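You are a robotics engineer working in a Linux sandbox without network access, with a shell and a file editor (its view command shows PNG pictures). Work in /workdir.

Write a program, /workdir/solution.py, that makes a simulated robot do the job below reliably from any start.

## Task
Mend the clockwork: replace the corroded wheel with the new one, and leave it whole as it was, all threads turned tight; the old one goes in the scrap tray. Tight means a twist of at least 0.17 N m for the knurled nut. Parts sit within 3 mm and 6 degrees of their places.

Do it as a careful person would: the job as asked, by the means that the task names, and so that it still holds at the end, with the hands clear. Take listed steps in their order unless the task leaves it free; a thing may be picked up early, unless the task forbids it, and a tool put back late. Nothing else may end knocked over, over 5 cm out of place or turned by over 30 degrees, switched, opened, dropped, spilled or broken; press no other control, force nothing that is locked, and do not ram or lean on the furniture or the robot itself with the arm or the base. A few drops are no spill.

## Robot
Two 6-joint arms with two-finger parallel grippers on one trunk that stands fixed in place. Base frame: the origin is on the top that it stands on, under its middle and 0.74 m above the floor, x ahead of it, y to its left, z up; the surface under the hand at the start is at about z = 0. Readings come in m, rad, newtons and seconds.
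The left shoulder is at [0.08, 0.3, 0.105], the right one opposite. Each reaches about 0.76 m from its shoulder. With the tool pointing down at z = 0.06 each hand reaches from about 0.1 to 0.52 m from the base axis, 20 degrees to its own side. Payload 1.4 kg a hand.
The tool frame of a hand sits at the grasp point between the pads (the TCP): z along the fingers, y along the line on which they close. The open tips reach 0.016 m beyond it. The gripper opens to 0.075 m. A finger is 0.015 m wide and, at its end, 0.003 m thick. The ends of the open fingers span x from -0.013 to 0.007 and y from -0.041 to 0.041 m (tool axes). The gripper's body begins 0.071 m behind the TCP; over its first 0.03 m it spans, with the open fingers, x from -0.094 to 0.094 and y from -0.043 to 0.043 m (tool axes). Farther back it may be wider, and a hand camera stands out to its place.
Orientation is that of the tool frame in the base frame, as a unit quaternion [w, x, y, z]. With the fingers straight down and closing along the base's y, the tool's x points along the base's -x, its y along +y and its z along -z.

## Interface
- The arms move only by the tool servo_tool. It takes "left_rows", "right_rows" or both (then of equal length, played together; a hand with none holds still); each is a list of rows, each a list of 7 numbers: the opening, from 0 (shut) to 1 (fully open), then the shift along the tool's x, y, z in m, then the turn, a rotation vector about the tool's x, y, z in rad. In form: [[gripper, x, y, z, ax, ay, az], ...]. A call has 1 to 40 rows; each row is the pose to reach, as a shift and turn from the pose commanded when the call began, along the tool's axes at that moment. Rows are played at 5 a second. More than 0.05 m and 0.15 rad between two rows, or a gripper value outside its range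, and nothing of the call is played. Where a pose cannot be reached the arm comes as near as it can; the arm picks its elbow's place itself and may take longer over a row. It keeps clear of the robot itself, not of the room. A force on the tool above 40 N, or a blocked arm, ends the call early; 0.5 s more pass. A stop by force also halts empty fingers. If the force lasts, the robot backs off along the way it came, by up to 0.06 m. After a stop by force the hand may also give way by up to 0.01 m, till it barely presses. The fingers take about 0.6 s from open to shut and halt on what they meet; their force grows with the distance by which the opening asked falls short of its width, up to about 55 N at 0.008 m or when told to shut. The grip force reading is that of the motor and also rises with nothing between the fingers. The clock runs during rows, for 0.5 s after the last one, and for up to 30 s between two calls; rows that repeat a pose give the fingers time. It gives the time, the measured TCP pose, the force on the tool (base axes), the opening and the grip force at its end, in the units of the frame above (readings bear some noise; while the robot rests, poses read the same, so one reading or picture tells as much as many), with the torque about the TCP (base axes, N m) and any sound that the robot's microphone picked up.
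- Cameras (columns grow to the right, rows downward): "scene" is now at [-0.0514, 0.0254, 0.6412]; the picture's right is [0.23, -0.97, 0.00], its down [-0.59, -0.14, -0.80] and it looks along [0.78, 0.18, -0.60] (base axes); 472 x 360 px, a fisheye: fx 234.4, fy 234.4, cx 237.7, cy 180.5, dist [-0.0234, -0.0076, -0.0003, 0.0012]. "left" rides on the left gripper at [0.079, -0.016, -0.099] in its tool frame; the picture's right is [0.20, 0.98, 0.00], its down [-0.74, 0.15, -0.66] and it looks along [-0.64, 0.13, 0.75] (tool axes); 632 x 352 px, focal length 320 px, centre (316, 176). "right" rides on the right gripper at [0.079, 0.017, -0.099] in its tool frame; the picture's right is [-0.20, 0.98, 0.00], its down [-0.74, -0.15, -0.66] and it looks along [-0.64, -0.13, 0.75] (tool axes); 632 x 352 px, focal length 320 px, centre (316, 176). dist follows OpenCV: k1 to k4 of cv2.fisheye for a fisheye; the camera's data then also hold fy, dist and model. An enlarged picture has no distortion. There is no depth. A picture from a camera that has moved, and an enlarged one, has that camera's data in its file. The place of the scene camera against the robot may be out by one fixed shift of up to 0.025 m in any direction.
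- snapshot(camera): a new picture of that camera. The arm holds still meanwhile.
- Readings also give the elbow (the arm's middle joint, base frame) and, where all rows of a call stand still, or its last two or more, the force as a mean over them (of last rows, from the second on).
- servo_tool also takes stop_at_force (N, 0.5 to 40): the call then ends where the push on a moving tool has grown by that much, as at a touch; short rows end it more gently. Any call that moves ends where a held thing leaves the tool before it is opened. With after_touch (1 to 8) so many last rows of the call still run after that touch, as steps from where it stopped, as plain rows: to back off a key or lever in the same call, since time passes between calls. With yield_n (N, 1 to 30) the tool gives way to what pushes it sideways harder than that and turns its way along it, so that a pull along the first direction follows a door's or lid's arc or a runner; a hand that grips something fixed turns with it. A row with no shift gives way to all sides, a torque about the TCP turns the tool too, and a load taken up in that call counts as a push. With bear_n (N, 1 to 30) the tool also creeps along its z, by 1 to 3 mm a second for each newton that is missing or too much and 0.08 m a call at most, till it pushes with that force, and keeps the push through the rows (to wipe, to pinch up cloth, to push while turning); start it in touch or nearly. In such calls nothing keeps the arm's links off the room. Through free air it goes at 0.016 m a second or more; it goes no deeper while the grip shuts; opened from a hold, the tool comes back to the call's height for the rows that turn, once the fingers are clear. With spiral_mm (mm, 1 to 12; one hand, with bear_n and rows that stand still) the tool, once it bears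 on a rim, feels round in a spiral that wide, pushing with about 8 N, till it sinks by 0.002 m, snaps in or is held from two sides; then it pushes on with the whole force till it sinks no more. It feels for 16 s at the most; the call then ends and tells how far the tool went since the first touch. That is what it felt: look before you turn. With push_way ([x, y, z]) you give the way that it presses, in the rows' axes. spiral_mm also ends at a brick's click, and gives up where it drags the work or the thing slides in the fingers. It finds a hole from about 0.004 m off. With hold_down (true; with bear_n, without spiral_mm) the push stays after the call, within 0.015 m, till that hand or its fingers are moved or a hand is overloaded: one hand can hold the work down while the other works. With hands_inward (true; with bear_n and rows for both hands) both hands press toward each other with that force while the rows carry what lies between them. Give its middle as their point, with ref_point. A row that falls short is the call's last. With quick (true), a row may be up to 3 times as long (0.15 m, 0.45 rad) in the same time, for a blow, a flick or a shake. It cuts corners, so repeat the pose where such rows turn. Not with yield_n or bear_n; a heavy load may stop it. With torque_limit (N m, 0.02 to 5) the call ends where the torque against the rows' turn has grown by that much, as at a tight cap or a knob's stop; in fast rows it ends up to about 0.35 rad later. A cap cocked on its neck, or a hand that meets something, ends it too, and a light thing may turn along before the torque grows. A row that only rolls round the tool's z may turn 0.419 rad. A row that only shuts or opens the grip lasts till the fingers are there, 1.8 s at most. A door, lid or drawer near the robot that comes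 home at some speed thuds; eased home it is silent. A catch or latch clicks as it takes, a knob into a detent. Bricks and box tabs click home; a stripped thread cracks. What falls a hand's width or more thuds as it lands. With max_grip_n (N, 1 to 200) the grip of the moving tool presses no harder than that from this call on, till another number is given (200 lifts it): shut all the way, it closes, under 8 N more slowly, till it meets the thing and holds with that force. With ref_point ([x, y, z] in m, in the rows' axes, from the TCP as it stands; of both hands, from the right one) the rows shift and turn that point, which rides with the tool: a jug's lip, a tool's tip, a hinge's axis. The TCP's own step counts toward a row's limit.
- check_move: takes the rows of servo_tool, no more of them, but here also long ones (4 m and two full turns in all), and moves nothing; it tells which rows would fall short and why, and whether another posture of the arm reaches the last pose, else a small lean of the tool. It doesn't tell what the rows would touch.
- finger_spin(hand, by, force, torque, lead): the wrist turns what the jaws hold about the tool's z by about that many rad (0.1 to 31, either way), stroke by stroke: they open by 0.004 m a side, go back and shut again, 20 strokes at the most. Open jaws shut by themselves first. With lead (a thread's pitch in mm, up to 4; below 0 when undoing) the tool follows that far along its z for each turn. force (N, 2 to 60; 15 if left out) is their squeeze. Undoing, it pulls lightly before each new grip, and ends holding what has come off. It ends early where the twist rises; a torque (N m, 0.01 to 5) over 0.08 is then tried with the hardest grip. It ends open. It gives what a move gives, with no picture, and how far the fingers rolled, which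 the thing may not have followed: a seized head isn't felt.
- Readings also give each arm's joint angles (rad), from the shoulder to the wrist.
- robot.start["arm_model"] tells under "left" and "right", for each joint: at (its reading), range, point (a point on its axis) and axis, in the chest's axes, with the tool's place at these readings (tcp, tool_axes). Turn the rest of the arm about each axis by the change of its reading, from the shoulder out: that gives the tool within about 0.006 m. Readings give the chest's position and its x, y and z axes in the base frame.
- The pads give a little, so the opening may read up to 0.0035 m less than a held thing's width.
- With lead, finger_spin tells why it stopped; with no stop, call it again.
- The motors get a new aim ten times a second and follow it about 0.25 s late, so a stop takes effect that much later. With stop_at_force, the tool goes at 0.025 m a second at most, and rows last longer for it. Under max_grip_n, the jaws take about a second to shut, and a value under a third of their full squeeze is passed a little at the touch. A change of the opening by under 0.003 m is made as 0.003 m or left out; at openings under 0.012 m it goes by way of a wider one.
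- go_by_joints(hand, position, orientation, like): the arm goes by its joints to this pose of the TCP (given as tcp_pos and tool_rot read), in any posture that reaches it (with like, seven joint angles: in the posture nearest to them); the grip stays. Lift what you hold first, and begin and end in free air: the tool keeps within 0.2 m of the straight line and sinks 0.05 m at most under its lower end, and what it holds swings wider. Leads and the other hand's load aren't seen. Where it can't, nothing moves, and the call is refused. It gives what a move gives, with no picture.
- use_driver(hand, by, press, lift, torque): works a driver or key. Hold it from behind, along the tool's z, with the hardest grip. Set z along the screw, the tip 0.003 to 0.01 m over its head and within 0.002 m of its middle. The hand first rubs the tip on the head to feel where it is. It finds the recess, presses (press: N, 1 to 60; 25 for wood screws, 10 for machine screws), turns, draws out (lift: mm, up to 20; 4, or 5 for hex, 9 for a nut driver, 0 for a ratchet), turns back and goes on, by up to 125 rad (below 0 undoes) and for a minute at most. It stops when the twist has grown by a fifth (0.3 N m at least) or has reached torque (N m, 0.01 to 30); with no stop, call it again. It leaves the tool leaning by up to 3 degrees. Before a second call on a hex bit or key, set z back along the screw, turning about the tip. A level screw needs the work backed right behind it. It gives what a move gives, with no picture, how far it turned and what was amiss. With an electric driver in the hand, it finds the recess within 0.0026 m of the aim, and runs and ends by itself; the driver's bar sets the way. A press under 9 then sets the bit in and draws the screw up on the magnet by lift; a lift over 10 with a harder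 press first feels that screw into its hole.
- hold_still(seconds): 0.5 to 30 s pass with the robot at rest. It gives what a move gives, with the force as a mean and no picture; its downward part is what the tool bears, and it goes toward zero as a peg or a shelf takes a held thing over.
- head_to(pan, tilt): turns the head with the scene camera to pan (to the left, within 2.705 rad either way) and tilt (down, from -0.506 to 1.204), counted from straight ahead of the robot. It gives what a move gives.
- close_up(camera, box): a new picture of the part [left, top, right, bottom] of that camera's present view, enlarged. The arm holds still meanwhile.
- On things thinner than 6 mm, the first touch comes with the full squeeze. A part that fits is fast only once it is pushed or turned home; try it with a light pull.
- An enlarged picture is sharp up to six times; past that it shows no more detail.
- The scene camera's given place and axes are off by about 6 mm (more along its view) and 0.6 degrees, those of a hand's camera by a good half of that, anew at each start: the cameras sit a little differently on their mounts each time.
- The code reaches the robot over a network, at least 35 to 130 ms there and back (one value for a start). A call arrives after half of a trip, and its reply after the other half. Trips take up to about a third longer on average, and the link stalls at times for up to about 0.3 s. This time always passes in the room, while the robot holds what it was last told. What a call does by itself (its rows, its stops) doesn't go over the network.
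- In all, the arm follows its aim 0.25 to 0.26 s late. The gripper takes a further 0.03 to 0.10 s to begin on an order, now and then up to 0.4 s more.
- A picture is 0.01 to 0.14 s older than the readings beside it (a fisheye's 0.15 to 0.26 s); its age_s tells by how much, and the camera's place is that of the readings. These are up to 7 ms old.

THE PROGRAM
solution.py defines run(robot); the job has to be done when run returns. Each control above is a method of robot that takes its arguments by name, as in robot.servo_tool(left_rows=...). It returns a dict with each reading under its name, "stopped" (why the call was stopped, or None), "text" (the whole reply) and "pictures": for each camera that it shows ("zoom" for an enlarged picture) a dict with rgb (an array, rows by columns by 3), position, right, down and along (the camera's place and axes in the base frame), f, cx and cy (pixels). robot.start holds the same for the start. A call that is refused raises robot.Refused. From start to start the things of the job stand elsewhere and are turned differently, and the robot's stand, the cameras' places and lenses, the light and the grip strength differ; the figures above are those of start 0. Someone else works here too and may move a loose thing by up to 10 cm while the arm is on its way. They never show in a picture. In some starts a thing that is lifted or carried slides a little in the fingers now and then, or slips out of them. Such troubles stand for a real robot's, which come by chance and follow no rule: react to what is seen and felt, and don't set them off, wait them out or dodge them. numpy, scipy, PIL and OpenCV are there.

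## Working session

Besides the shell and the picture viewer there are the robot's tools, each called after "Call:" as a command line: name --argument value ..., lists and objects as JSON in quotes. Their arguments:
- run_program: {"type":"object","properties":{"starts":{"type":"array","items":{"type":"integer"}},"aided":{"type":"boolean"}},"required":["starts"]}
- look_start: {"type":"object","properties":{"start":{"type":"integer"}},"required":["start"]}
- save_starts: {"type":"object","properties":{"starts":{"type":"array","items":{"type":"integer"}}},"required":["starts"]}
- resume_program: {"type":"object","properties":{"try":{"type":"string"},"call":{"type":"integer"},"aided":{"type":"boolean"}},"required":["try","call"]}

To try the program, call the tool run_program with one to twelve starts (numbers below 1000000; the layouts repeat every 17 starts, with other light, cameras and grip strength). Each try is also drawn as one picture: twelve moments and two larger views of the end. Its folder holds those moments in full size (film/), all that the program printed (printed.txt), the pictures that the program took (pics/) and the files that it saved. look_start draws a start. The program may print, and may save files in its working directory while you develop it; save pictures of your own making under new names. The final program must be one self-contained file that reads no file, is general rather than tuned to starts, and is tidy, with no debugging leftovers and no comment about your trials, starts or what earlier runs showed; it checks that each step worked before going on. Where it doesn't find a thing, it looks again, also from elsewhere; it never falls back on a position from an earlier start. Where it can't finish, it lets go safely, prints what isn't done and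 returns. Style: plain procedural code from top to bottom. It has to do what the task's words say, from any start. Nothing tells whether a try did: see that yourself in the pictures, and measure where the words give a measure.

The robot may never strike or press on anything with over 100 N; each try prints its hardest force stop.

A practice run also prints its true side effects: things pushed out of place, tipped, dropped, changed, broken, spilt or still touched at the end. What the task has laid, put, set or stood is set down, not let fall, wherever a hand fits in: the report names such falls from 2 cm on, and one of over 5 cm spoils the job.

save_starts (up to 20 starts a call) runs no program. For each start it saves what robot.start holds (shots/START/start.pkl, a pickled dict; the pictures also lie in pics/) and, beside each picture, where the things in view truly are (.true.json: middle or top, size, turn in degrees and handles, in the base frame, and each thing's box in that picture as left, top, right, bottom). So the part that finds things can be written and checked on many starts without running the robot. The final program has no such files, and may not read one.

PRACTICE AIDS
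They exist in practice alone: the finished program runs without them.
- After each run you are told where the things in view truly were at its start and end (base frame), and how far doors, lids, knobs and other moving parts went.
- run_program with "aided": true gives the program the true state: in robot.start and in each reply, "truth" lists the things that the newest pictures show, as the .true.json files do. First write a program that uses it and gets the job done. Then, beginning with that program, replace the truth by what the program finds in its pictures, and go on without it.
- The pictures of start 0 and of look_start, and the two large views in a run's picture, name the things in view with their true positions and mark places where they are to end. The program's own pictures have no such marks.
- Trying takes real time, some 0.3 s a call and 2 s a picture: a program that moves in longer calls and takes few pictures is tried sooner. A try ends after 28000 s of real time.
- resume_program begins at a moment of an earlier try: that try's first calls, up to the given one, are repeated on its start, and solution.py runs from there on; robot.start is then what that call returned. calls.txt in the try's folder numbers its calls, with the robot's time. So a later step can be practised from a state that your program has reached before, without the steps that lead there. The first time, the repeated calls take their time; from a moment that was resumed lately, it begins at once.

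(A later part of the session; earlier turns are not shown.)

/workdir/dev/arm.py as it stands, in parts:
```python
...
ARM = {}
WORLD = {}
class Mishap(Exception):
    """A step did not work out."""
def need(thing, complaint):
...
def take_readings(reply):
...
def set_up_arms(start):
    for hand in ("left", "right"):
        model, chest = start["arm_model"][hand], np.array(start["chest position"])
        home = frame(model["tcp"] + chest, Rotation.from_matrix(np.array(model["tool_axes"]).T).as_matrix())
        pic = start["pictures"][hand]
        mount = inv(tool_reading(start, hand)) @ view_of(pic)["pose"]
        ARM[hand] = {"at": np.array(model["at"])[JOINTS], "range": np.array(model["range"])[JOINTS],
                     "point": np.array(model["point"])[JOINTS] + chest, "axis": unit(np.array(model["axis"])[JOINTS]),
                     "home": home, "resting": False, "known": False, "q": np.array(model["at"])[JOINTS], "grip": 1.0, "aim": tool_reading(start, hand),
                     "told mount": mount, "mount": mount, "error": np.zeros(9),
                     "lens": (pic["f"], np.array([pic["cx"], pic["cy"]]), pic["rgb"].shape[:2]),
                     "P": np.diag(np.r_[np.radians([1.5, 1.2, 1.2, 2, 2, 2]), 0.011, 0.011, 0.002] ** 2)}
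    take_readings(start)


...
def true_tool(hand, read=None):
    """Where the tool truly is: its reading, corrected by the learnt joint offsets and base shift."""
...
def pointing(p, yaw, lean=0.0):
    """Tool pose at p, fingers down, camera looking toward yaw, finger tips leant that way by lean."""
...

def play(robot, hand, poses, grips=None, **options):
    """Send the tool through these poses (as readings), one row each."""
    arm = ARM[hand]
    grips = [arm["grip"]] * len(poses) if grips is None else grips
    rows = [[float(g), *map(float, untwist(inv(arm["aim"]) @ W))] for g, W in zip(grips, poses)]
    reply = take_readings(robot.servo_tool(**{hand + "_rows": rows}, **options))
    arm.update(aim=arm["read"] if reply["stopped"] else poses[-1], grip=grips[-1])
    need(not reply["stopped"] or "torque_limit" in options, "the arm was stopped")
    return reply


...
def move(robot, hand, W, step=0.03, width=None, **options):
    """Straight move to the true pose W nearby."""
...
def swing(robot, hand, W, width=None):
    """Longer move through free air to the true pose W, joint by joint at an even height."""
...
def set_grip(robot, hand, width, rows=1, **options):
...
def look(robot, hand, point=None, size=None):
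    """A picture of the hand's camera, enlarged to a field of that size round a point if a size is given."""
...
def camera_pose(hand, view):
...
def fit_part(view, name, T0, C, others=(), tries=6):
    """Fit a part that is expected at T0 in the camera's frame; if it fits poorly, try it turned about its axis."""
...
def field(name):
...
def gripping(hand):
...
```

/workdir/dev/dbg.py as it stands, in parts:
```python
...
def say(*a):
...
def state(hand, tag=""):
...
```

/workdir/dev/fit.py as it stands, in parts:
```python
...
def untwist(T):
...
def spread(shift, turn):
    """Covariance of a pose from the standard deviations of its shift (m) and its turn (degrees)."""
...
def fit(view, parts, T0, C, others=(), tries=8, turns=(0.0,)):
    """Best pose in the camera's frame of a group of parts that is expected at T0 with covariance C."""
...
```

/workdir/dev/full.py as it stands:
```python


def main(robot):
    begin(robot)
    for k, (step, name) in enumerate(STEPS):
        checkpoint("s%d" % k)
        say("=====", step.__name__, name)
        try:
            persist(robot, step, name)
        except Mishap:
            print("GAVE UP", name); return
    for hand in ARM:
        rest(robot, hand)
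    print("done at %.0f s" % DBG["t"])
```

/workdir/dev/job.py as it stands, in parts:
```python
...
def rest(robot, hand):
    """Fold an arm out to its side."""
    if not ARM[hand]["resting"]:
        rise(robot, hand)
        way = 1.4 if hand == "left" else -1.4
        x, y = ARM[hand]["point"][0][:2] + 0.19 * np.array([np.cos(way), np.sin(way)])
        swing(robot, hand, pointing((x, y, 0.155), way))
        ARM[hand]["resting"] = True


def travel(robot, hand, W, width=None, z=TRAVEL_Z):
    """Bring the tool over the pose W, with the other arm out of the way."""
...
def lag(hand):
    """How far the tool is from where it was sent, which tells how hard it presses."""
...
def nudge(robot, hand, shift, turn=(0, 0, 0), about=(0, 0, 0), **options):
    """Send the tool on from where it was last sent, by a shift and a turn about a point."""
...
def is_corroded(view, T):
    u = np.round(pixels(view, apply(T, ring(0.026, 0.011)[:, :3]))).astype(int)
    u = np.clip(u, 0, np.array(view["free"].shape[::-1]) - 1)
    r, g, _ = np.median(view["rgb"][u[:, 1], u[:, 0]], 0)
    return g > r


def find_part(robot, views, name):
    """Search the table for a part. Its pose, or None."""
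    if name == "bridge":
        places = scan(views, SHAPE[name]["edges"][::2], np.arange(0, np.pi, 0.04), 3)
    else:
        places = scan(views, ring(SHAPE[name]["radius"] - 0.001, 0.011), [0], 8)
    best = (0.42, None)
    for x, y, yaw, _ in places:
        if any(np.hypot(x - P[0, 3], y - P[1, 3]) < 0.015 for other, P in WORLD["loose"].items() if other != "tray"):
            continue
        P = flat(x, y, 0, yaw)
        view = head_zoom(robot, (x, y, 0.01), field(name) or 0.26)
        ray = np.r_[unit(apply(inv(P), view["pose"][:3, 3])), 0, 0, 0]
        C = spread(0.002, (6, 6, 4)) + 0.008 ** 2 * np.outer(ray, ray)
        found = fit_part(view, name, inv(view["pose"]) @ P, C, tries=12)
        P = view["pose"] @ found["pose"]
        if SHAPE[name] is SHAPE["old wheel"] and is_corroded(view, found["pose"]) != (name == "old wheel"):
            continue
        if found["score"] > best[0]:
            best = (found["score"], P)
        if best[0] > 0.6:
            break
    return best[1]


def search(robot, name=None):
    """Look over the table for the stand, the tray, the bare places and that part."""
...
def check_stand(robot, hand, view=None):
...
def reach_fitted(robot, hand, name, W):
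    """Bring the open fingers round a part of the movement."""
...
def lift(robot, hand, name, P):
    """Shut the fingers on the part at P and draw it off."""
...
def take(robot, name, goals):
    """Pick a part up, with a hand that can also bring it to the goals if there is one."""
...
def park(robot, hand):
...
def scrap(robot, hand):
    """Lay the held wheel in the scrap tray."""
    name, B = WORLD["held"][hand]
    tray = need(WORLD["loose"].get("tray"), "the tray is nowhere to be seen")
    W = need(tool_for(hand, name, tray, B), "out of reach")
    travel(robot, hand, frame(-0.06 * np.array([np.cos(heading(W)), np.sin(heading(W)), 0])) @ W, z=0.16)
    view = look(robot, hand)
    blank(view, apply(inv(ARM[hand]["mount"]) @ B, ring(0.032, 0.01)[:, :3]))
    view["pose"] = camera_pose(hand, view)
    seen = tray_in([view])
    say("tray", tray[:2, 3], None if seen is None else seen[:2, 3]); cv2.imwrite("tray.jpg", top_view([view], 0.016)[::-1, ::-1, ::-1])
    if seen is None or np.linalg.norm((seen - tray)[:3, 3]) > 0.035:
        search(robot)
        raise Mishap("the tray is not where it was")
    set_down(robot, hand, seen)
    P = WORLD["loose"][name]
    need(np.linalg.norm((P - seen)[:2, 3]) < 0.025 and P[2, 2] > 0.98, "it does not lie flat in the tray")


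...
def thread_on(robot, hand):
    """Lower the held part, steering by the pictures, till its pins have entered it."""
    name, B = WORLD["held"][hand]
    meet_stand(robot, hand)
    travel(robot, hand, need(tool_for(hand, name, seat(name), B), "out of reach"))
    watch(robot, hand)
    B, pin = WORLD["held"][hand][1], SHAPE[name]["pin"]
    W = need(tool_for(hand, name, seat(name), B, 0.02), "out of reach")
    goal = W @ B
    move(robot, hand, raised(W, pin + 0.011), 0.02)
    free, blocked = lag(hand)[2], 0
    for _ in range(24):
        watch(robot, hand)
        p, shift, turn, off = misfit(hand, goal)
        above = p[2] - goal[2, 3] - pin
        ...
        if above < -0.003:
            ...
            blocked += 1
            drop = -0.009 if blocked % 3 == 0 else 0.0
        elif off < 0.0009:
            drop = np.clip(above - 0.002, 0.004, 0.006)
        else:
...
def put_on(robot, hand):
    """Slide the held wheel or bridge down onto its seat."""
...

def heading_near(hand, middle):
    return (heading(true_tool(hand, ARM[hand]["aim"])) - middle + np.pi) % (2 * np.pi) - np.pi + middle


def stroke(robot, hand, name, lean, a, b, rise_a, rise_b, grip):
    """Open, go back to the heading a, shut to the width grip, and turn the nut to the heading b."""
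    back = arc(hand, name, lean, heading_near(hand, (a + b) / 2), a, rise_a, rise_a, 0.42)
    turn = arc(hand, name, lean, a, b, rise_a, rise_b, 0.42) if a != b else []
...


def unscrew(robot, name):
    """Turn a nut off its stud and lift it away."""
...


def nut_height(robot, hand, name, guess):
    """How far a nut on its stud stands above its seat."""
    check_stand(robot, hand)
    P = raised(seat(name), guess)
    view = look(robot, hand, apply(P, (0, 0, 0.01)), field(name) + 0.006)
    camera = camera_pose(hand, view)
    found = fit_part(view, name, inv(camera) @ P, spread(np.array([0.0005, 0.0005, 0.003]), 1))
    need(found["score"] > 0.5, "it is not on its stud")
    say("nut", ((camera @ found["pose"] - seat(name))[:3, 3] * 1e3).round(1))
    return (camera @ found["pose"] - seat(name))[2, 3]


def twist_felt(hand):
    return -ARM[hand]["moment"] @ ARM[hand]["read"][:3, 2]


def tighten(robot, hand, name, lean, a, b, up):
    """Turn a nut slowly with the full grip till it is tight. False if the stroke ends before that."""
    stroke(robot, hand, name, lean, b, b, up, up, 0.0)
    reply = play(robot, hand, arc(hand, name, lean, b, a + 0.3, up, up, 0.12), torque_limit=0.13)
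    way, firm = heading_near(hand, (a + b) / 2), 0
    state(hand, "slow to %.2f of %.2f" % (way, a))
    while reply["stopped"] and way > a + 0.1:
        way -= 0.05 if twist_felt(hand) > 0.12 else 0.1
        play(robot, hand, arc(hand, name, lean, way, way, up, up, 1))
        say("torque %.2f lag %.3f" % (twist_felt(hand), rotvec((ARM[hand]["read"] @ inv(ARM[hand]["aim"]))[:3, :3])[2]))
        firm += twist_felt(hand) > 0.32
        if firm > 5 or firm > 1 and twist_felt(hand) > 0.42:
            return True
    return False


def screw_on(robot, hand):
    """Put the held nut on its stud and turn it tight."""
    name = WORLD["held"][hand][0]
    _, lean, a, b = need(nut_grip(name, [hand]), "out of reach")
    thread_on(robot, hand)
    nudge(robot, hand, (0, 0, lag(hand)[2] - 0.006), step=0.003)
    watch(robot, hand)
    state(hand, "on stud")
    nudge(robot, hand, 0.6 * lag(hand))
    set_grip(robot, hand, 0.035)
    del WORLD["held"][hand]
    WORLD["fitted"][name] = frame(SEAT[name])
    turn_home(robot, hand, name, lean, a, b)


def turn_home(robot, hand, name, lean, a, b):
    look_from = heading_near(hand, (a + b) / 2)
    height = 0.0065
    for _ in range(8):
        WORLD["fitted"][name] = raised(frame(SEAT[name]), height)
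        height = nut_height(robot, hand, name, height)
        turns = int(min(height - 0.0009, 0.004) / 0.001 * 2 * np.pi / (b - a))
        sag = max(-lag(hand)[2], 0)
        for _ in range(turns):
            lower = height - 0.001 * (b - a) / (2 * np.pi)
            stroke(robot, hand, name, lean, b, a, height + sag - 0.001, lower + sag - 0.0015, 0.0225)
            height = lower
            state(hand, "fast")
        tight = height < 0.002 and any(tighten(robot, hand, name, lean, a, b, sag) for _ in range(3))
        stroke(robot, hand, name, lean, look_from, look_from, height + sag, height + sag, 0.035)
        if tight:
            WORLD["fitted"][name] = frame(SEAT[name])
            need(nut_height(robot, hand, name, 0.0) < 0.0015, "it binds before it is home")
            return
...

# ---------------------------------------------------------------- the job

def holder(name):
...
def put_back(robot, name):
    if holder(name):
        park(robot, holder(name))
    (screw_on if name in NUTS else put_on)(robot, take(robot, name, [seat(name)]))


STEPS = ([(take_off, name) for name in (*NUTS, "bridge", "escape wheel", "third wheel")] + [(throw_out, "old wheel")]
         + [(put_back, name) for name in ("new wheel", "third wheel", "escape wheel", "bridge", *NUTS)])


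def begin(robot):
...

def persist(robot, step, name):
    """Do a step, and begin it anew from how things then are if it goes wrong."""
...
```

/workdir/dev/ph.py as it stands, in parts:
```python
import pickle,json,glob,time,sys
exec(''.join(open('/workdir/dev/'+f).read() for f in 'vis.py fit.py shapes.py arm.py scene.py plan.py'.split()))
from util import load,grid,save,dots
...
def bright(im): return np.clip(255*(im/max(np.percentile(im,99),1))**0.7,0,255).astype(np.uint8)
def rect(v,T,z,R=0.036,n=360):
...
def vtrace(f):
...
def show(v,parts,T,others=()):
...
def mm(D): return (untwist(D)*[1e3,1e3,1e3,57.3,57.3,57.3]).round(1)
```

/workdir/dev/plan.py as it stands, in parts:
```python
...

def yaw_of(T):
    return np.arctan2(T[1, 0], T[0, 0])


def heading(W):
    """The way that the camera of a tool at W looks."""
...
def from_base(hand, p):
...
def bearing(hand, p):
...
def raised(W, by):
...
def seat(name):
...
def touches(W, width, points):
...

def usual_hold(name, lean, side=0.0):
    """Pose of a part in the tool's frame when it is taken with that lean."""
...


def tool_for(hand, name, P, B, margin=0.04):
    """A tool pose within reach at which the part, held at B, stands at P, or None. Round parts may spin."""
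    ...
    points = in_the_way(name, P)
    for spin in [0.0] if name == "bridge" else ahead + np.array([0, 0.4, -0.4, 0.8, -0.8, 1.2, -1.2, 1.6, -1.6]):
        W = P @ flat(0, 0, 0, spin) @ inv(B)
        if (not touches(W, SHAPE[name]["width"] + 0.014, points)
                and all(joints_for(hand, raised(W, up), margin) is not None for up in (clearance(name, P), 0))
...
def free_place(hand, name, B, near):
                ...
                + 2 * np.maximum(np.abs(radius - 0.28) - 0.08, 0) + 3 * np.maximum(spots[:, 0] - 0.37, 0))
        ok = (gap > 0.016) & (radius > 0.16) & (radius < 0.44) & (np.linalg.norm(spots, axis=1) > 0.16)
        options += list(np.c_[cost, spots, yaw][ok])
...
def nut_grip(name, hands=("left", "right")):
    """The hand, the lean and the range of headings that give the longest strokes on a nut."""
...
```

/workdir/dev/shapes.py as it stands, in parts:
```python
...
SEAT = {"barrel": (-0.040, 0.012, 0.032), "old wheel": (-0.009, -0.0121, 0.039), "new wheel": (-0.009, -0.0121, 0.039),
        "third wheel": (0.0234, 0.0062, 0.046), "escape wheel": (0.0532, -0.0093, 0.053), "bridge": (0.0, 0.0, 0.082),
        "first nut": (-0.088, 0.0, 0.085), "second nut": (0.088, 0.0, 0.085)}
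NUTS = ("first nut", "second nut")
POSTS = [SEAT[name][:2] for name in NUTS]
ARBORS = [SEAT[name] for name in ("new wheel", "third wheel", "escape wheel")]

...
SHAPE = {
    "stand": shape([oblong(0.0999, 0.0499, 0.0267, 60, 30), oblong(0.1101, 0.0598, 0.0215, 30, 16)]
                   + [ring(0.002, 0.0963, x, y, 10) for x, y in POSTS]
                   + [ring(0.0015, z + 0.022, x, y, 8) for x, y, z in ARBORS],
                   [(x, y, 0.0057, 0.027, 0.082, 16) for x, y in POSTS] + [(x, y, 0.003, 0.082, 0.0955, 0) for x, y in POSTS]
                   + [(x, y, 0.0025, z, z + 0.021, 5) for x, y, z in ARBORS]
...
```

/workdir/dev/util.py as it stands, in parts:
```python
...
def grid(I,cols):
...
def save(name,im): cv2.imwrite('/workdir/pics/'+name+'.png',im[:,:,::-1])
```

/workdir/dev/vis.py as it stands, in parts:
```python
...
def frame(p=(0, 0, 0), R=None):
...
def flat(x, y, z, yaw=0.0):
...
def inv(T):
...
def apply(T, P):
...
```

```bash
cd /workdir/dev; R=../runs/016_start34; python3 - <<'E'
exec(open('ph.py').read())
I=[]
for f in ['016_start34/v141','016_start34/v152','016_start34/v180','016_start36/v003']:
    d=vtrace('/workdir/runs/'+f+'.pkl'); im=show(d['v'],d['parts'],d['found']['pose']); I.append(im)
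I.append(cv2.imread('/workdir/runs/016_start34/tray.jpg')[:,:,::-1][:352,:632]); I.append(cv2.imread('/workdir/runs/016_start47/tray.jpg')[:,:,::-1][:352,:632])
save('m',grid(I,2))
E
```

```text
(no output)
```

View /workdir/pics/m.png

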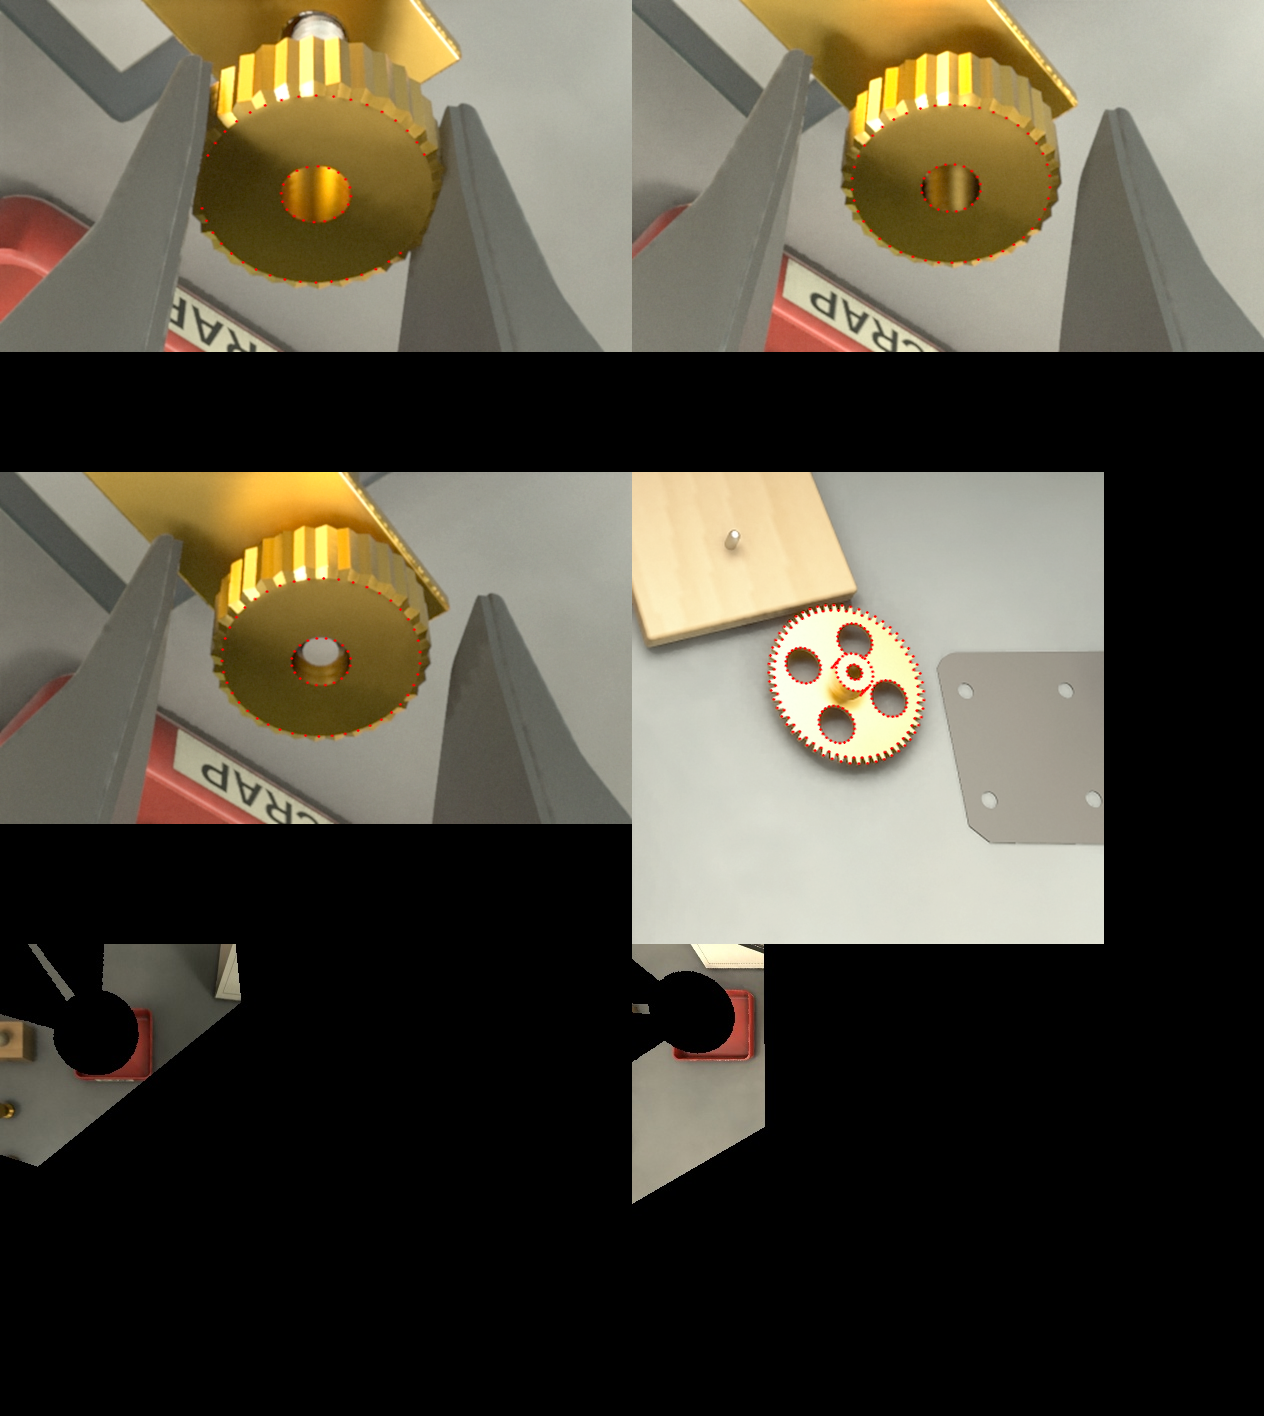

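```bash
cd /workdir/dev; python3 - <<'E'
exec(open('ph.py').read())
I=[]
for f in ['016_start34/v152','016_start34/v154','016_start34/v166','016_start34/v178','016_start34/v180']:
    d=vtrace('/workdir/runs/'+f+'.pkl'); v=d['v']; T=d['found']['pose']
    g=fit(v,d['parts'],T,spread(0.003,1),tries=8); print(f,mm(inv(T)@g['pose']),round(g['score'],2))
    if f[-3:] in('152','180'):
        for z in (0.013,0.012): I.append(bright(rect(v,T,z,0.015,450)))
save('m',grid(I,2))
E
```

```text
016_start34/v152 [ 0.2 -0.2  0.3 -0.2 -0.2  0. ] 0.66
016_start34/v154 [ 0.2 -0.1  0.2 -0.1 -0.2 -0. ] 0.75
016_start34/v166 [ 0.2 -0.1  0.2 -0.2 -0.2  0. ] 0.75
016_start34/v178 [ 0.1 -0.1  0.2 -0.1 -0.2  0. ] 0.73
016_start34/v180 [ 0.2 -0.1  0.2 -0.1 -0.2  0. ] 0.77
```

View /workdir/pics/m.png

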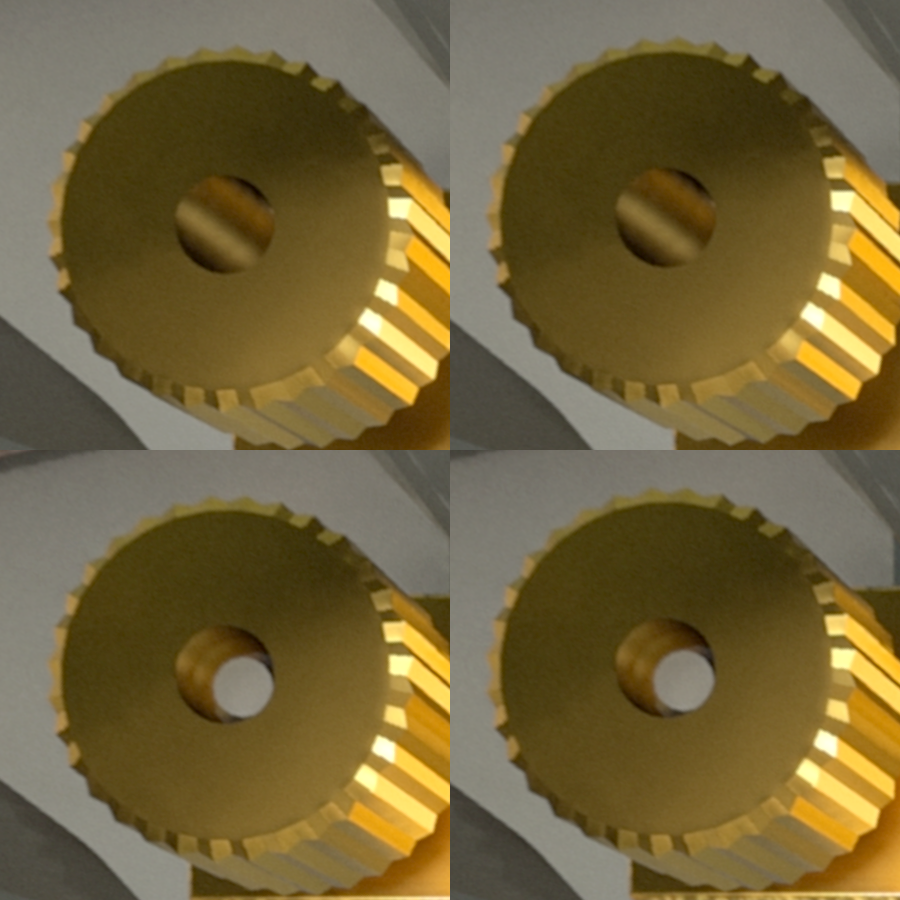

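```bash
cd /workdir/dev; cat > e11.py <<'E'


def main(robot):
    import re
    WORLD.update(stand=None, head=np.eye(4), loose={}, held={}, fitted={})
    set_up_arms(robot.start)
    rest(robot, "right"); h = "left"; base = ARM[h]["point"][0][:2]; say(ARM[h]["point"])
    swing(robot, h, pointing((*(base + (0.27, 0)), 0.14), 0)); out = []
    def probe(b, z, off, lean, start=0.25):
        u = np.array([np.cos(b), np.sin(b)])
        poses = [pointing((*(base + 0.27 * np.array([np.cos(b * t), np.sin(b * t)])), 0.14), (b + off) * t, lean * t) for t in (0.33, 0.66, 1)]
        rs = np.arange(start, 0.04, -0.01)
        poses += [pointing((*(base + r * u), z), b + off, lean) for r in rs]
        rows = [[0.4, *map(float, untwist(inv(ARM[h]["aim"]) @ W))] for W in poses]
        t = robot.r.check_move(left_rows=rows)["text"]
        m = re.search(r"rows? (\d+)", t); k = int(m.group(1)) - 4 if m else None
        out.append((b, z, off, lean, t))
        return "%s%s" % ("-" if k is None else "pre" if k < 0 else "%.2f" % rs[k], "B" if "body" in t else "")
    for b in (0.0, -0.9, -1.6):
        for z in (0.018, 0.03, 0.07, 0.14):
            say("b", b, "z", z, [probe(b, z, off, 0.0) for off in (-1.9, -1.6, -1.2, -0.8, -0.4, 0, 0.4, 0.8, 1.2, 1.6, 1.9)], [probe(b, z, 0, l) for l in (-0.3, -0.15, 0.15)])
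    for o in out[3:6]: say(o)
    pickle.dump(out, open("probe.pkl", "wb"))
    swing(robot, h, pointing((*(base + (0.14, 0)), 0.14), 0))
    W = pointing((*(base + (0.14, 0)), 0.03), 0)
    r = move(robot, h, W, 0.02); say(r["text"], lag(h)); a = ARM[h]["read"].copy()
    r = take_readings(robot.servo_tool(left_rows=[[1, 0, 0, 0, 0, 0, 0]] * 2)); say("null", (ARM[h]["read"] - a)[:3, 3])
    T = raised(ARM[h]["read"], 0.03)
    r = take_readings(robot.go_by_joints(hand=h, position=[float(x) for x in T[:3, 3]], orientation=[float(x) for x in np.roll(Rotation.from_matrix(T[:3, :3]).as_quat(), 1)], like=r["left_joint angles"]))
    ARM[h]["aim"] = T; say(r["text"], lag(h))
    for d in ((0.03, 0, 0), (0, 0, 0.03), (0, 0, -0.03)):
        nudge(robot, h, d); say(d, lag(h))
E
./mk e11.py
```

```text
(no output)
```

Call:
run_program --starts '[47]'

```text
start 47: the program ran to its end; ended at 38 s after 178 calls; force stops 0; side effects: none; picture: runs/017_start47/film.png
truly, at the start (base frame, m): movement stand middle [0.414, 0.149, 0.048], turned -88.0 degrees; spring barrel middle [0.425, 0.189, 0.043], turned -88.0 degrees; third wheel middle [0.421, 0.126, 0.059], turned -88.0 degrees; escape wheel middle [0.406, 0.095, 0.066], turned -88.0 degrees; new wheel middle [0.225, 0.278, 0.013], turned -77.0 degrees; dial bridge middle [0.414, 0.149, 0.09], turned -88.0 degrees; knurled nut middle [0.411, 0.237, 0.091], turned -88.0 degrees; knurled nut middle [0.416, 0.061, 0.091], turned -88.0 degrees; corroded wheel middle [0.401, 0.158, 0.052], turned -88.0 degrees; movement scrap top [0.445, 0.53, 0.004], turned -90.0 degrees; lens board middle [0.35, -0.26, 0.037], turned 0.0 degrees; card carrier middle [0.44, -0.26, 0.029], turned 0.0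 degrees; eye hood middle [0.249, -0.26, 0.031], turned 0.0 degrees; dividing fin middle [0.24, -0.4, 0.03], turned -90.0 degrees; leaflet middle [0.639, 0.34, 0.133], turned -90.0 degrees; scrap tray middle [0.445, 0.53, 0.011], turned -90.0 degrees
truly, at the end (base frame, m): movement stand middle [0.414, 0.149, 0.048], turned -88.0 degrees; spring barrel middle [0.425, 0.189, 0.043], turned -88.0 degrees; third wheel middle [0.421, 0.126, 0.059], turned -88.0 degrees; escape wheel middle [0.406, 0.095, 0.066], turned -88.0 degrees; new wheel middle [0.225, 0.278, 0.013], turned -77.0 degrees; dial bridge middle [0.414, 0.149, 0.09], turned -88.0 degrees; knurled nut middle [0.411, 0.237, 0.091], turned -88.0 degrees; knurled nut middle [0.416, 0.061, 0.091], turned -88.0 degrees; corroded wheel middle [0.401, 0.158, 0.052], turned -88.0 degrees; movement scrap top [0.445, 0.53, 0.004], turned -90.0 degrees; dividing fin middle [0.24, -0.4, 0.03], turned -90.0 degrees; eye hood middle [0.249, -0.26, 0.031], turned 0.0 degrees; scrap tray middle [0.445, 0.53, 0.011], turned -90.0 degrees; lens board middle [0.35, -0.26, 0.037], turned 0.0 degrees; peg board middle [0.33, -0.025, 0.012], turned -90.0 degrees; leaflet middle [0.639, 0.34, 0.133], turned -90.0 degrees
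```

```bash
cd /workdir/runs/017*; cut -c1-420 trace.txt | grep -v "^right_\|^chest\|^head\|^left_[wmgje]"
```

```text
[2 4s] [[0.0601 0.3003 0.0642]
 [0.0801 0.3001 0.1051]
 [0.1946 0.2994 0.343 ]
 [0.4467 0.2978 0.3514]
 [0.4847 0.2976 0.2766]
 [0.4445 0.2978 0.2421]]
[3 5s] b 0.0 z 0.018 ['0.13B', '0.12B', '0.12B', '0.12B', '0.16B', '0.16B', '0.11B', '0.09B', '0.12B', '0.12B', '0.13B'] ['pre', '0.14B', '0.17B']
[3 5s] b 0.0 z 0.03 ['0.13B', '0.12B', '0.12B', '0.11B', '0.15B', '0.15B', '0.10B', '0.09B', '0.12B', '0.12B', '0.13B'] ['pre', '0.14B', '0.17B']
[3 5s] b 0.0 z 0.07 ['0.12B', '0.11B', '0.11B', '0.10B', '0.13B', '0.13B', '0.07B', '0.09B', '0.11B', '0.12B', '0.12B'] ['pre', '0.11B', '0.15B']
[3 5s] b 0.0 z 0.14 ['0.13', '0.11', '0.10', '0.09', '0.08', '0.08', '0.08', '0.09', '0.10', '0.11', '0.13'] ['pre', '0.11', '0.06']
[3 5s] b -0.9 z 0.018 ['0.16B', '0.15B', '0.14B', '0.13B', '0.15B', '0.16B', '0.11B', '0.09B', '0.12B', '0.13B', '0.14B'] ['pre', '0.14B', '0.17B']
[3 5s] b -0.9 z 0.03 ['0.15B', '0.14B', '0.13B', '0.13B', '0.15B', '0.15B', '0.10B', '0.09B', '0.12B', '0.12B', '0.13B'] ['pre', '0.14B', '0.17B']
[3 5s] b -0.9 z 0.07 ['0.12B', '0.11B', '0.12B', '0.12B', '0.13B', '0.13B', '0.08B', '0.09B', '0.11B', '0.12B', '0.12B'] ['pre', '0.11B', '0.15B']
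[3 5s] b -0.9 z 0.14 ['0.13', '0.11', '0.10', '0.09B', '0.08', '0.08', '0.08', '0.09', '0.10', '0.11', '0.13'] ['pre', '0.11', '0.06']
[3 5s] b -1.6 z 0.018 ['pre', 'pre', 'preB', 'preB', 'preB', '0.25B', '0.25B', '0.25B', '0.25B', 'preB', 'preB'] ['pre', '0.25B', '0.25B']
[3 5s] b -1.6 z 0.03 ['pre', 'pre', 'preB', 'preB', 'preB', '0.25B', '0.25B', '0.25B', '0.25B', 'preB', 'preB'] ['pre', '0.25B', '0.25B']
[3 5s] b -1.6 z 0.07 ['pre', 'pre', 'preB', 'preB', 'preB', '0.25B', '0.25B', '0.25B', '0.25B', 'preB', 'preB'] ['pre', '0.25B', '0.25B']
[3 5s] b -1.6 z 0.14 ['pre', 'pre', 'preB', 'preB', 'preB', '0.08', '0.08', '0.09', '0.10', 'preB', 'preB'] ['pre', '0.23B', '0.06']
[3 5s] (0.0, 0.018, -0.8, 0.0, "left hand would fall short: row 17, 18, 19, 20, 21, 22, 23, 24 (row 17: the arm would meet the robot's body; short by 0.004 m and 0.0 rad; no clear posture reaches the last pose from here)")
[3 5s] (0.0, 0.018, -0.4, 0.0, "left hand would fall short: row 13, 14, 15, 16, 17, 18, 19, 20, 21, 22, 23, 24 (row 13: the arm would meet the robot's body; short by 0.004 m and 0.0 rad; no clear posture reaches the last pose from here)")
[3 5s] (0.0, 0.018, 0, 0.0, "left hand would fall short: row 13, 14, 15, 16, 17, 18, 19, 20, 21, 22, 23, 24 (row 13: the arm would meet the robot's body; short by 0.005 m and 0.0 rad; no clear posture reaches the last pose from here)")
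[5 33s] servo_tool left hand out of reach, approached as far as the arm can: row 5 (row 5: the arm would meet the robot's body; short by 0.018 m and 0.0 rad)
[5 33s] time_s: 33.2
left_tcp_pos: [0.2024, 0.3013, 0.0672]
left_tool_rot: [0.001, 0.0, 1.0, -0.001]
left hand out of reach, approached as far as the arm can: row 5 (row 5: the arm would meet the robot's body; short by 0.018 m and 0.0 rad)
left joints allow a turn about the tool's z of: [0.0, -1.92]
[6 34s] null [0. 0. 0.]
[7 35s] time_s: 35.2
left_tcp_pos: [0.2022, 0.3012, 0.096]
left_tool_rot: [-0.004, 0.0, 1.0, -0.002]
[8 36s] (0.03, 0, 0) [-0.0007  0.0012 -0.0008]
[9 37s] (0, 0, 0.03) [-0.0001 -0.0005 -0.0028]
[10 38s] (0, 0, -0.03) [ 0.0009 -0.0011  0.0008]
```

```bash
cd /workdir/dev; cat > e11.py <<'E'


def main(robot):
    import re
    WORLD.update(stand=None, head=np.eye(4), loose={}, held={}, fitted={})
    set_up_arms(robot.start)
    rest(robot, "right"); h = "left"; base = ARM[h]["point"][0][:2]
    swing(robot, h, pointing((0.25, 0.1, 0.14), -0.8))
    def probe(y, z, off):
        xs = np.arange(0.22, -0.02, -0.01)
        poses = [pointing((x, y, z), bearing(h, (x, y)) + off) for x in xs]
        rows = [[0.4, *map(float, untwist(inv(ARM[h]["aim"]) @ W))] for W in poses]
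        t = robot.r.check_move(left_rows=rows)["text"]
        m = re.search(r"rows? (\d+)", t); k = int(m.group(1)) - 1 if m else None
        return "%s%s" % ("-" if k is None else "%.2f" % xs[k], "B" if "body" in t else "")
    for z in (0.02, 0.14):
        for y in (0.16, 0.12, 0.08, 0.04, 0, -0.04, -0.08, -0.12):
            say("z", z, "y", y, [probe(y, z, off) for off in (-1.6, -0.8, -0.4, 0, 0.4, 0.8, 1.6)])
E
./mk e11.py
```

```text
(no output)
```

Call:
run_program --starts '[47]'

```text
start 47: the program ran to its end; ended at 22 s after 115 calls; force stops 0; side effects: none; picture: runs/018_start47/film.png
truly, at the start (base frame, m): movement stand middle [0.414, 0.149, 0.048], turned -88.0 degrees; spring barrel middle [0.425, 0.189, 0.043], turned -88.0 degrees; third wheel middle [0.421, 0.126, 0.059], turned -88.0 degrees; escape wheel middle [0.406, 0.095, 0.066], turned -88.0 degrees; new wheel middle [0.225, 0.278, 0.013], turned -77.0 degrees; dial bridge middle [0.414, 0.149, 0.09], turned -88.0 degrees; knurled nut middle [0.411, 0.237, 0.091], turned -88.0 degrees; knurled nut middle [0.416, 0.061, 0.091], turned -88.0 degrees; corroded wheel middle [0.401, 0.158, 0.052], turned -88.0 degrees; movement scrap top [0.445, 0.53, 0.004], turned -90.0 degrees; lens board middle [0.35, -0.26, 0.037], turned 0.0 degrees; card carrier middle [0.44, -0.26, 0.029], turned 0.0 degrees; eye hood middle [0.249, -0.26, 0.031], turned 0.0 degrees; dividing fin middle [0.24, -0.4, 0.03], turned -90.0 degrees; leaflet middle [0.639, 0.34, 0.133], turned -90.0 degrees; scrap tray middle [0.445, 0.53, 0.011], turned -90.0 degrees
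truly, at the end (base frame, m): movement stand middle [0.414, 0.149, 0.048], turned -88.0 degrees; spring barrel middle [0.425, 0.189, 0.043], turned -88.0 degrees; third wheel middle [0.421, 0.126, 0.059], turned -88.0 degrees; new wheel middle [0.225, 0.278, 0.013], turned -77.0 degrees; dial bridge middle [0.414, 0.149, 0.09], turned -88.0 degrees; knurled nut middle [0.411, 0.237, 0.091], turned -88.0 degrees; corroded wheel middle [0.401, 0.158, 0.052], turned -88.0 degrees; movement scrap top [0.445, 0.53, 0.004], turned -90.0 degrees; peg board middle [0.33, -0.025, 0.012], turned -90.0 degrees; dividing fin middle [0.24, -0.4, 0.03], turned -90.0 degrees; eye hood middle [0.249, -0.26, 0.031], turned 0.0 degrees; lens board middle [0.35, -0.26, 0.037], turned 0.0 degrees; slide rail middle [0.48, -0.545, 0.011], turned -90.0 degrees; card carrier middle [0.44, -0.26, 0.029], turned 0.0 degrees; leaflet middle [0.639, 0.34, 0.133], turned -90.0 degrees
```

```bash
cd /workdir/runs/018*; cut -c1-420 trace.txt
```

```text
[3 6s] z 0.02 y 0.16 ['0.13B', '0.11B', '0.13B', '0.14B', '-', '0.06B', '0.12B']
[3 6s] z 0.02 y 0.12 ['-', '0.05B', '0.04B', '0.07B', '0.05B', '0.02B', '-']
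[3 6s] z 0.02 y 0.08 ['0.11B', '0.11B', '0.10B', '0.08B', '0.07B', '0.06B', '0.04B']
[3 6s] z 0.02 y 0.04 ['0.11B', '0.13B', '0.10B', '0.09B', '0.09B', '0.08B', '0.10B']
[3 6s] z 0.02 y 0 ['0.12B', '0.11B', '0.10B', '0.10B', '0.09B', '0.07B', '0.08B']
[3 6s] z 0.02 y -0.04 ['0.13B', '0.10B', '0.09B', '0.08B', '0.05B', '0.09B', '0.05B']
[3 6s] z 0.02 y -0.08 ['0.11B', '0.06B', '0.04B', '0.03B', '0.07B', '0.06B', '0.04B']
[3 6s] z 0.02 y -0.12 ['-0.01B', '0.08B', '0.05B', '-0.01B', '0.10B', '0.08B', '-']
[3 6s] z 0.14 y 0.16 ['-', '-', '-', '-', '-', '-', '-']
[3 6s] z 0.14 y 0.12 ['-', '0.02B', '0.02B', '-0.00B', '0.01B', '-0.01B', '-']
[3 6s] z 0.14 y 0.08 ['0.04B', '0.03B', '0.06B', '0.04B', '0.02B', '-0.00B', '-']
[3 6s] z 0.14 y 0.04 ['0.07B', '0.08B', '0.06B', '0.04B', '0.03B', '0.03B', '0.05B']
[3 6s] z 0.14 y 0 ['0.07B', '0.07B', '0.05B', '0.04B', '0.04B', '0.02B', '0.05B']
[3 6s] z 0.14 y -0.04 ['0.07B', '0.04B', '0.22', '0.22', '0.22', '0.05B', '-0.00B']
[3 6s] z 0.14 y -0.08 ['0.06B', '0.22', '0.22', '0.22', '0.22', '0.22', '-']
[3 6s] z 0.14 y -0.12 ['0.22', '0.22', '0.22', '0.22', '0.22', '0.22', '0.22']
```

```bash
cd /workdir/dev; cat > ed.py <<'E'
class F:
    def __init__(s,n): s.n='/workdir/dev/'+n; s.s=open(s.n).read()
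    def rep(s,a,b):
        assert s.s.count(a)==1,(s.n,s.s.count(a),a)
        s.s=s.s.replace(a,b); s.save()
    def cut(s,a,b,new):
        i=s.s.index(a); j=s.s.index(b,i+1) if b else len(s.s); s.s=s.s[:i]+new+s.s[j:]; s.save()
    def save(s): open(s.n,'w').write(s.s)
E
python3 - <<'E'
from ed import F
a=F('arm.py')
a.rep('''    need(not reply["stopped"] or "torque_limit" in options, "the arm was stopped")
''','''    if "out of reach" in reply["text"]:
        hold_here(robot, hand, reply)
        raise Mishap("the arm fell short")
    need(not reply["stopped"] or "torque_limit" in options, "the arm was stopped")
''')
a.rep('''def play(robot''','''def hold_here(robot, hand, reply):
    """Send the tool to where it is, so that its aim is known again."""
    ARM[hand]["aim"] = ARM[hand]["read"]
    take_readings(robot.go_by_joints(hand=hand, position=list(map(float, reply[hand + "_tcp_pos"])),
                                     orientation=list(map(float, reply[hand + "_tool_rot"])),
                                     like=list(map(float, reply[hand + "_joint angles"]))))


def play(robot''')
a.rep('''"home": home, "resting": False,''','''"home": home, "side": 1 if hand == "left" else -1, "resting": False,''')
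p=F('plan.py')
p.rep('''def usual_hold(''','''def cramped(hand, W):
    """Whether a low tool at W would meet the foot of its own arm or the trunk."""
    p = W[:3, 3] - ARM[hand]["error"][6:]
    aside = ARM[hand]["side"] * wrapped(heading(W) - bearing(hand, p))
    foot = 0.105 if 0.5 < aside < 1.0 else 0.16 if abs(aside) > 0.75 else 0.19
    trunk = 0.115 if -0.1 < aside < 1.0 else 0.15
    return p[2] < 0.09 and (np.linalg.norm(from_base(hand, p)) < foot or np.linalg.norm(p[:2]) < trunk)


def usual_hold(''')
p.rep('''def yaw_of(''','''def wrapped(angle):
    return (angle + np.pi) % (2 * np.pi) - np.pi


def yaw_of(''')
p.rep('''    for spin in [0.0] if name == "bridge" else ahead + np.array([0, 0.4, -0.4, 0.8, -0.8, 1.2, -1.2, 1.6, -1.6]):
''','''    spins = np.roll([0, 0.4, -0.4, 0.8, -0.8, 1.2, -1.2, 1.6, -1.6], -(0, 3, 4, 1, 2, 5)[WORLD["attempt"] % 6])
    for spin in [0.0] if name == "bridge" else ahead + spins * ARM[hand]["side"]:
''')
p.rep('''        if (not touches(W,''','''        if (not cramped(hand, W) and not touches(W,''')
p.rep('(radius > 0.16) & (radius < 0.44) & (np.linalg.norm(spots, axis=1) > 0.16)','(radius > 0.2) & (radius < 0.44) & (np.linalg.norm(spots, axis=1) > 0.17)')
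j=F('job.py')
j.rep('''way = 1.4 if hand == "left" else -1.4''','''way = 1.4 * ARM[hand]["side"]''')
j.rep("    return g > r\n","    return g > 1.15 * r\n")
j.rep('''        if SHAPE[name] is SHAPE["old wheel"] and is_corroded(view, found["pose"]) != (name == "old wheel"):
''','''        if name == "new wheel" and is_corroded(view, found["pose"]):
''')
j.rep('''    W = need(tool_for(hand, name, tray, B), "out of reach")
    travel(robot, hand, frame(-0.06 * np.array([np.cos(heading(W)), np.sin(heading(W)), 0])) @ W, z=0.16)
''','''    way = bearing(hand, tray[:3, 3])
    beside = apply(flat(*tray[:3, 3], way), (-0.05, -0.13 * ARM[hand]["side"], 0))
    travel(robot, hand, pointing(beside, way), z=0.15)
''')
j.cut('def heading_near','def stroke','''def heading_now(hand, name):
    ahead = bearing(hand, seat(name)[:3, 3])
    return ahead + wrapped(heading(true_tool(hand, ARM[hand]["aim"])) - ahead)


''')
j.s=j.s.replace("heading_near(hand, (a + b) / 2)","heading_now(hand, name)"); j.save()
j.cut('def unscrew','def twist_felt','''def nut_height(robot, hand, name, guess):
    """How far a nut on its stud stands above its seat."""
    WORLD["fitted"][name] = raised(frame(SEAT[name]), guess)
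    check_stand(robot, hand)
    P = raised(seat(name), guess)
    view = look(robot, hand, apply(P, (0, 0, 0.01)), field(name) + 0.006)
    camera = camera_pose(hand, view)
    found = fit_part(view, name, inv(camera) @ P, spread(np.array([0.0006, 0.0006, 0.003]), 1))
    if found["score"] < 0.45:
        del WORLD["fitted"][name]
        raise Mishap("it is not on its stud")
    say("nut", ((camera @ found["pose"] - seat(name))[:3, 3] * 1e3).round(1))
    return (camera @ found["pose"] - seat(name))[2, 3]


def reach_nut(robot, name):
    """Bring the open fingers round a nut on its stud. Returns the hand, its lean and the ends of its strokes."""
    hand, lean, a, b = need(nut_grip(name), "out of reach")
    P = WORLD["stand"] @ WORLD["fitted"][name]
    reach_fitted(robot, hand, name, need(tool_for(hand, name, P, usual_hold(name, lean)), "out of reach"))
    return hand, lean, a, b


def unscrew(robot, name):
    """Turn a nut off its stud and lift it away."""
    hand, lean, a, b = reach_nut(robot, name)
    height = nut_height(robot, hand, name, WORLD["fitted"][name][2, 3] - SEAT[name][2])
    for _ in range(30):
        up = min(height, THREAD)
        stroke(robot, hand, name, lean, a, b, up, up + 0.003, 0.0)
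        height += PITCH * (b - a) / (2 * np.pi)
        state(hand, "height %.1f" % (height * 1e3))
        need(ARM[hand]["width"] > 0.02, "the fingers came off it")
        if height > THREAD + 0.0003:
            nudge(robot, hand, (0, 0, 0.006))
            state(hand, "pull")
            height = nut_height(robot, hand, name, THREAD + 0.003)
            if height > THREAD + 0.002:
                lift(robot, hand, name, raised(seat(name), height))
                return hand
            nudge(robot, hand, (0, 0, -0.008))
    raise Mishap("it does not come off")


''')
j.cut('def screw_on','# ---------------------------------------------------------------- the job','''def screw_on(robot, hand):
    """Put the held nut on its stud and turn it tight."""
    name = WORLD["held"][hand][0]
    grip = need(nut_grip(name, [hand]), "out of reach")
    thread_on(robot, hand)
    nudge(robot, hand, (0, 0, min(lag(hand)[2] - 0.004, 0)))
    nudge(robot, hand, 0.6 * lag(hand))
    set_grip(robot, hand, 0.035)
    del WORLD["held"][hand]
    WORLD["fitted"][name] = raised(frame(SEAT[name]), THREAD)
    turn_home(robot, name, *grip)


def turn_home(robot, name, hand, lean, a, b):
    """Run a nut down its stud with light strokes, then tighten it."""
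    look_from, travel_down = heading_now(hand, name), PITCH * (b - a) / (2 * np.pi)
    height = WORLD["fitted"][name][2, 3] - SEAT[name][2]
    for _ in range(6):
        height = nut_height(robot, hand, name, height)
        sag = max(-lag(hand)[2], 0)
        for _ in range(int(min(height - 0.0008, 0.0045) / travel_down)):
            stroke(robot, hand, name, lean, b, a, height + sag - 0.001, height + sag - 0.0015 - travel_down, 0.0225)
            height -= travel_down
            state(hand, "fast")
        tight = height < 0.0016 and any(tighten(robot, hand, name, lean, a, b, sag) for _ in range(3))
        stroke(robot, hand, name, lean, look_from, look_from, height + sag, height + sag, 0.035)
        if tight:
            need(nut_height(robot, hand, name, 0.0) < 0.0015, "it binds before it is home")
            return
    raise Mishap("it does not get tight")


''')
j.rep('''    if holder(name):
        park(robot, holder(name))
    (screw_on if name in NUTS else put_on)(robot, take(robot, name, [seat(name)]))
''','''    if holder(name):
        park(robot, holder(name))
    if name not in NUTS:
        put_on(robot, take(robot, name, [seat(name)]))
    elif name in WORLD["fitted"]:
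        turn_home(robot, name, *reach_nut(robot, name))
    else:
        screw_on(robot, take(robot, name, [seat(name)]))
''')
j.cut('def persist',None,'''def free_hands(robot):
    """Open fingers that carry nothing, lest they drag what they are shut on."""
    for hand, arm in ARM.items():
        if hand in WORLD["held"] and not gripping(hand):
            del WORLD["held"][hand]
        if hand not in WORLD["held"] and arm["grip"] < 0.35:
            set_grip(robot, hand, max(arm["width"] + 0.012, 0.028))


def persist(robot, step, name):
    """Do a step, and begin it anew from how things then are if it goes wrong."""
    for WORLD["attempt"] in range(6):
        try:
            free_hands(robot)
            lost = not (holder(name) or name in WORLD["fitted"] or name in WORLD["loose"])
            if WORLD.pop("in doubt", False) or lost:
                search(robot, name if lost else None)
            return step(robot, name)
        except (Mishap, robot.Refused) as mishap:
            print(f"{name}: {mishap}")
            say("MISHAP", name, mishap)
    raise Mishap(name)
''')
j.rep("WORLD.update(stand=None, head=np.eye(4),","WORLD.update(stand=None, attempt=0, head=np.eye(4),")
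j.rep('''    free, blocked = lag(hand)[2], 0
''','''    free, blocked, middle = lag(hand)[2], 0, goal
''')
j.rep('''            drop = -0.009 if blocked % 3 == 0 else 0.0
''','''            drop = (0.0, 0.002, -0.012)[(blocked - 1) % 3]
            if drop < 0:
                way = heading(W) + (0, np.pi, np.pi / 2, -np.pi / 2)[blocked // 3 % 4]
                goal = frame((0.0012 * np.cos(way), 0.0012 * np.sin(way), 0)) @ middle
''')
j.rep("    for _ in range(24):\n        watch","    for _ in range(30):\n        watch")
s=F('shapes.py')
s.rep('''NUTS = ("first nut", "second nut")
''','''NUTS = ("first nut", "second nut")
PITCH, THREAD = 0.001, 0.0068
''')
E
./mk full.py
```

```text
(no output)
```

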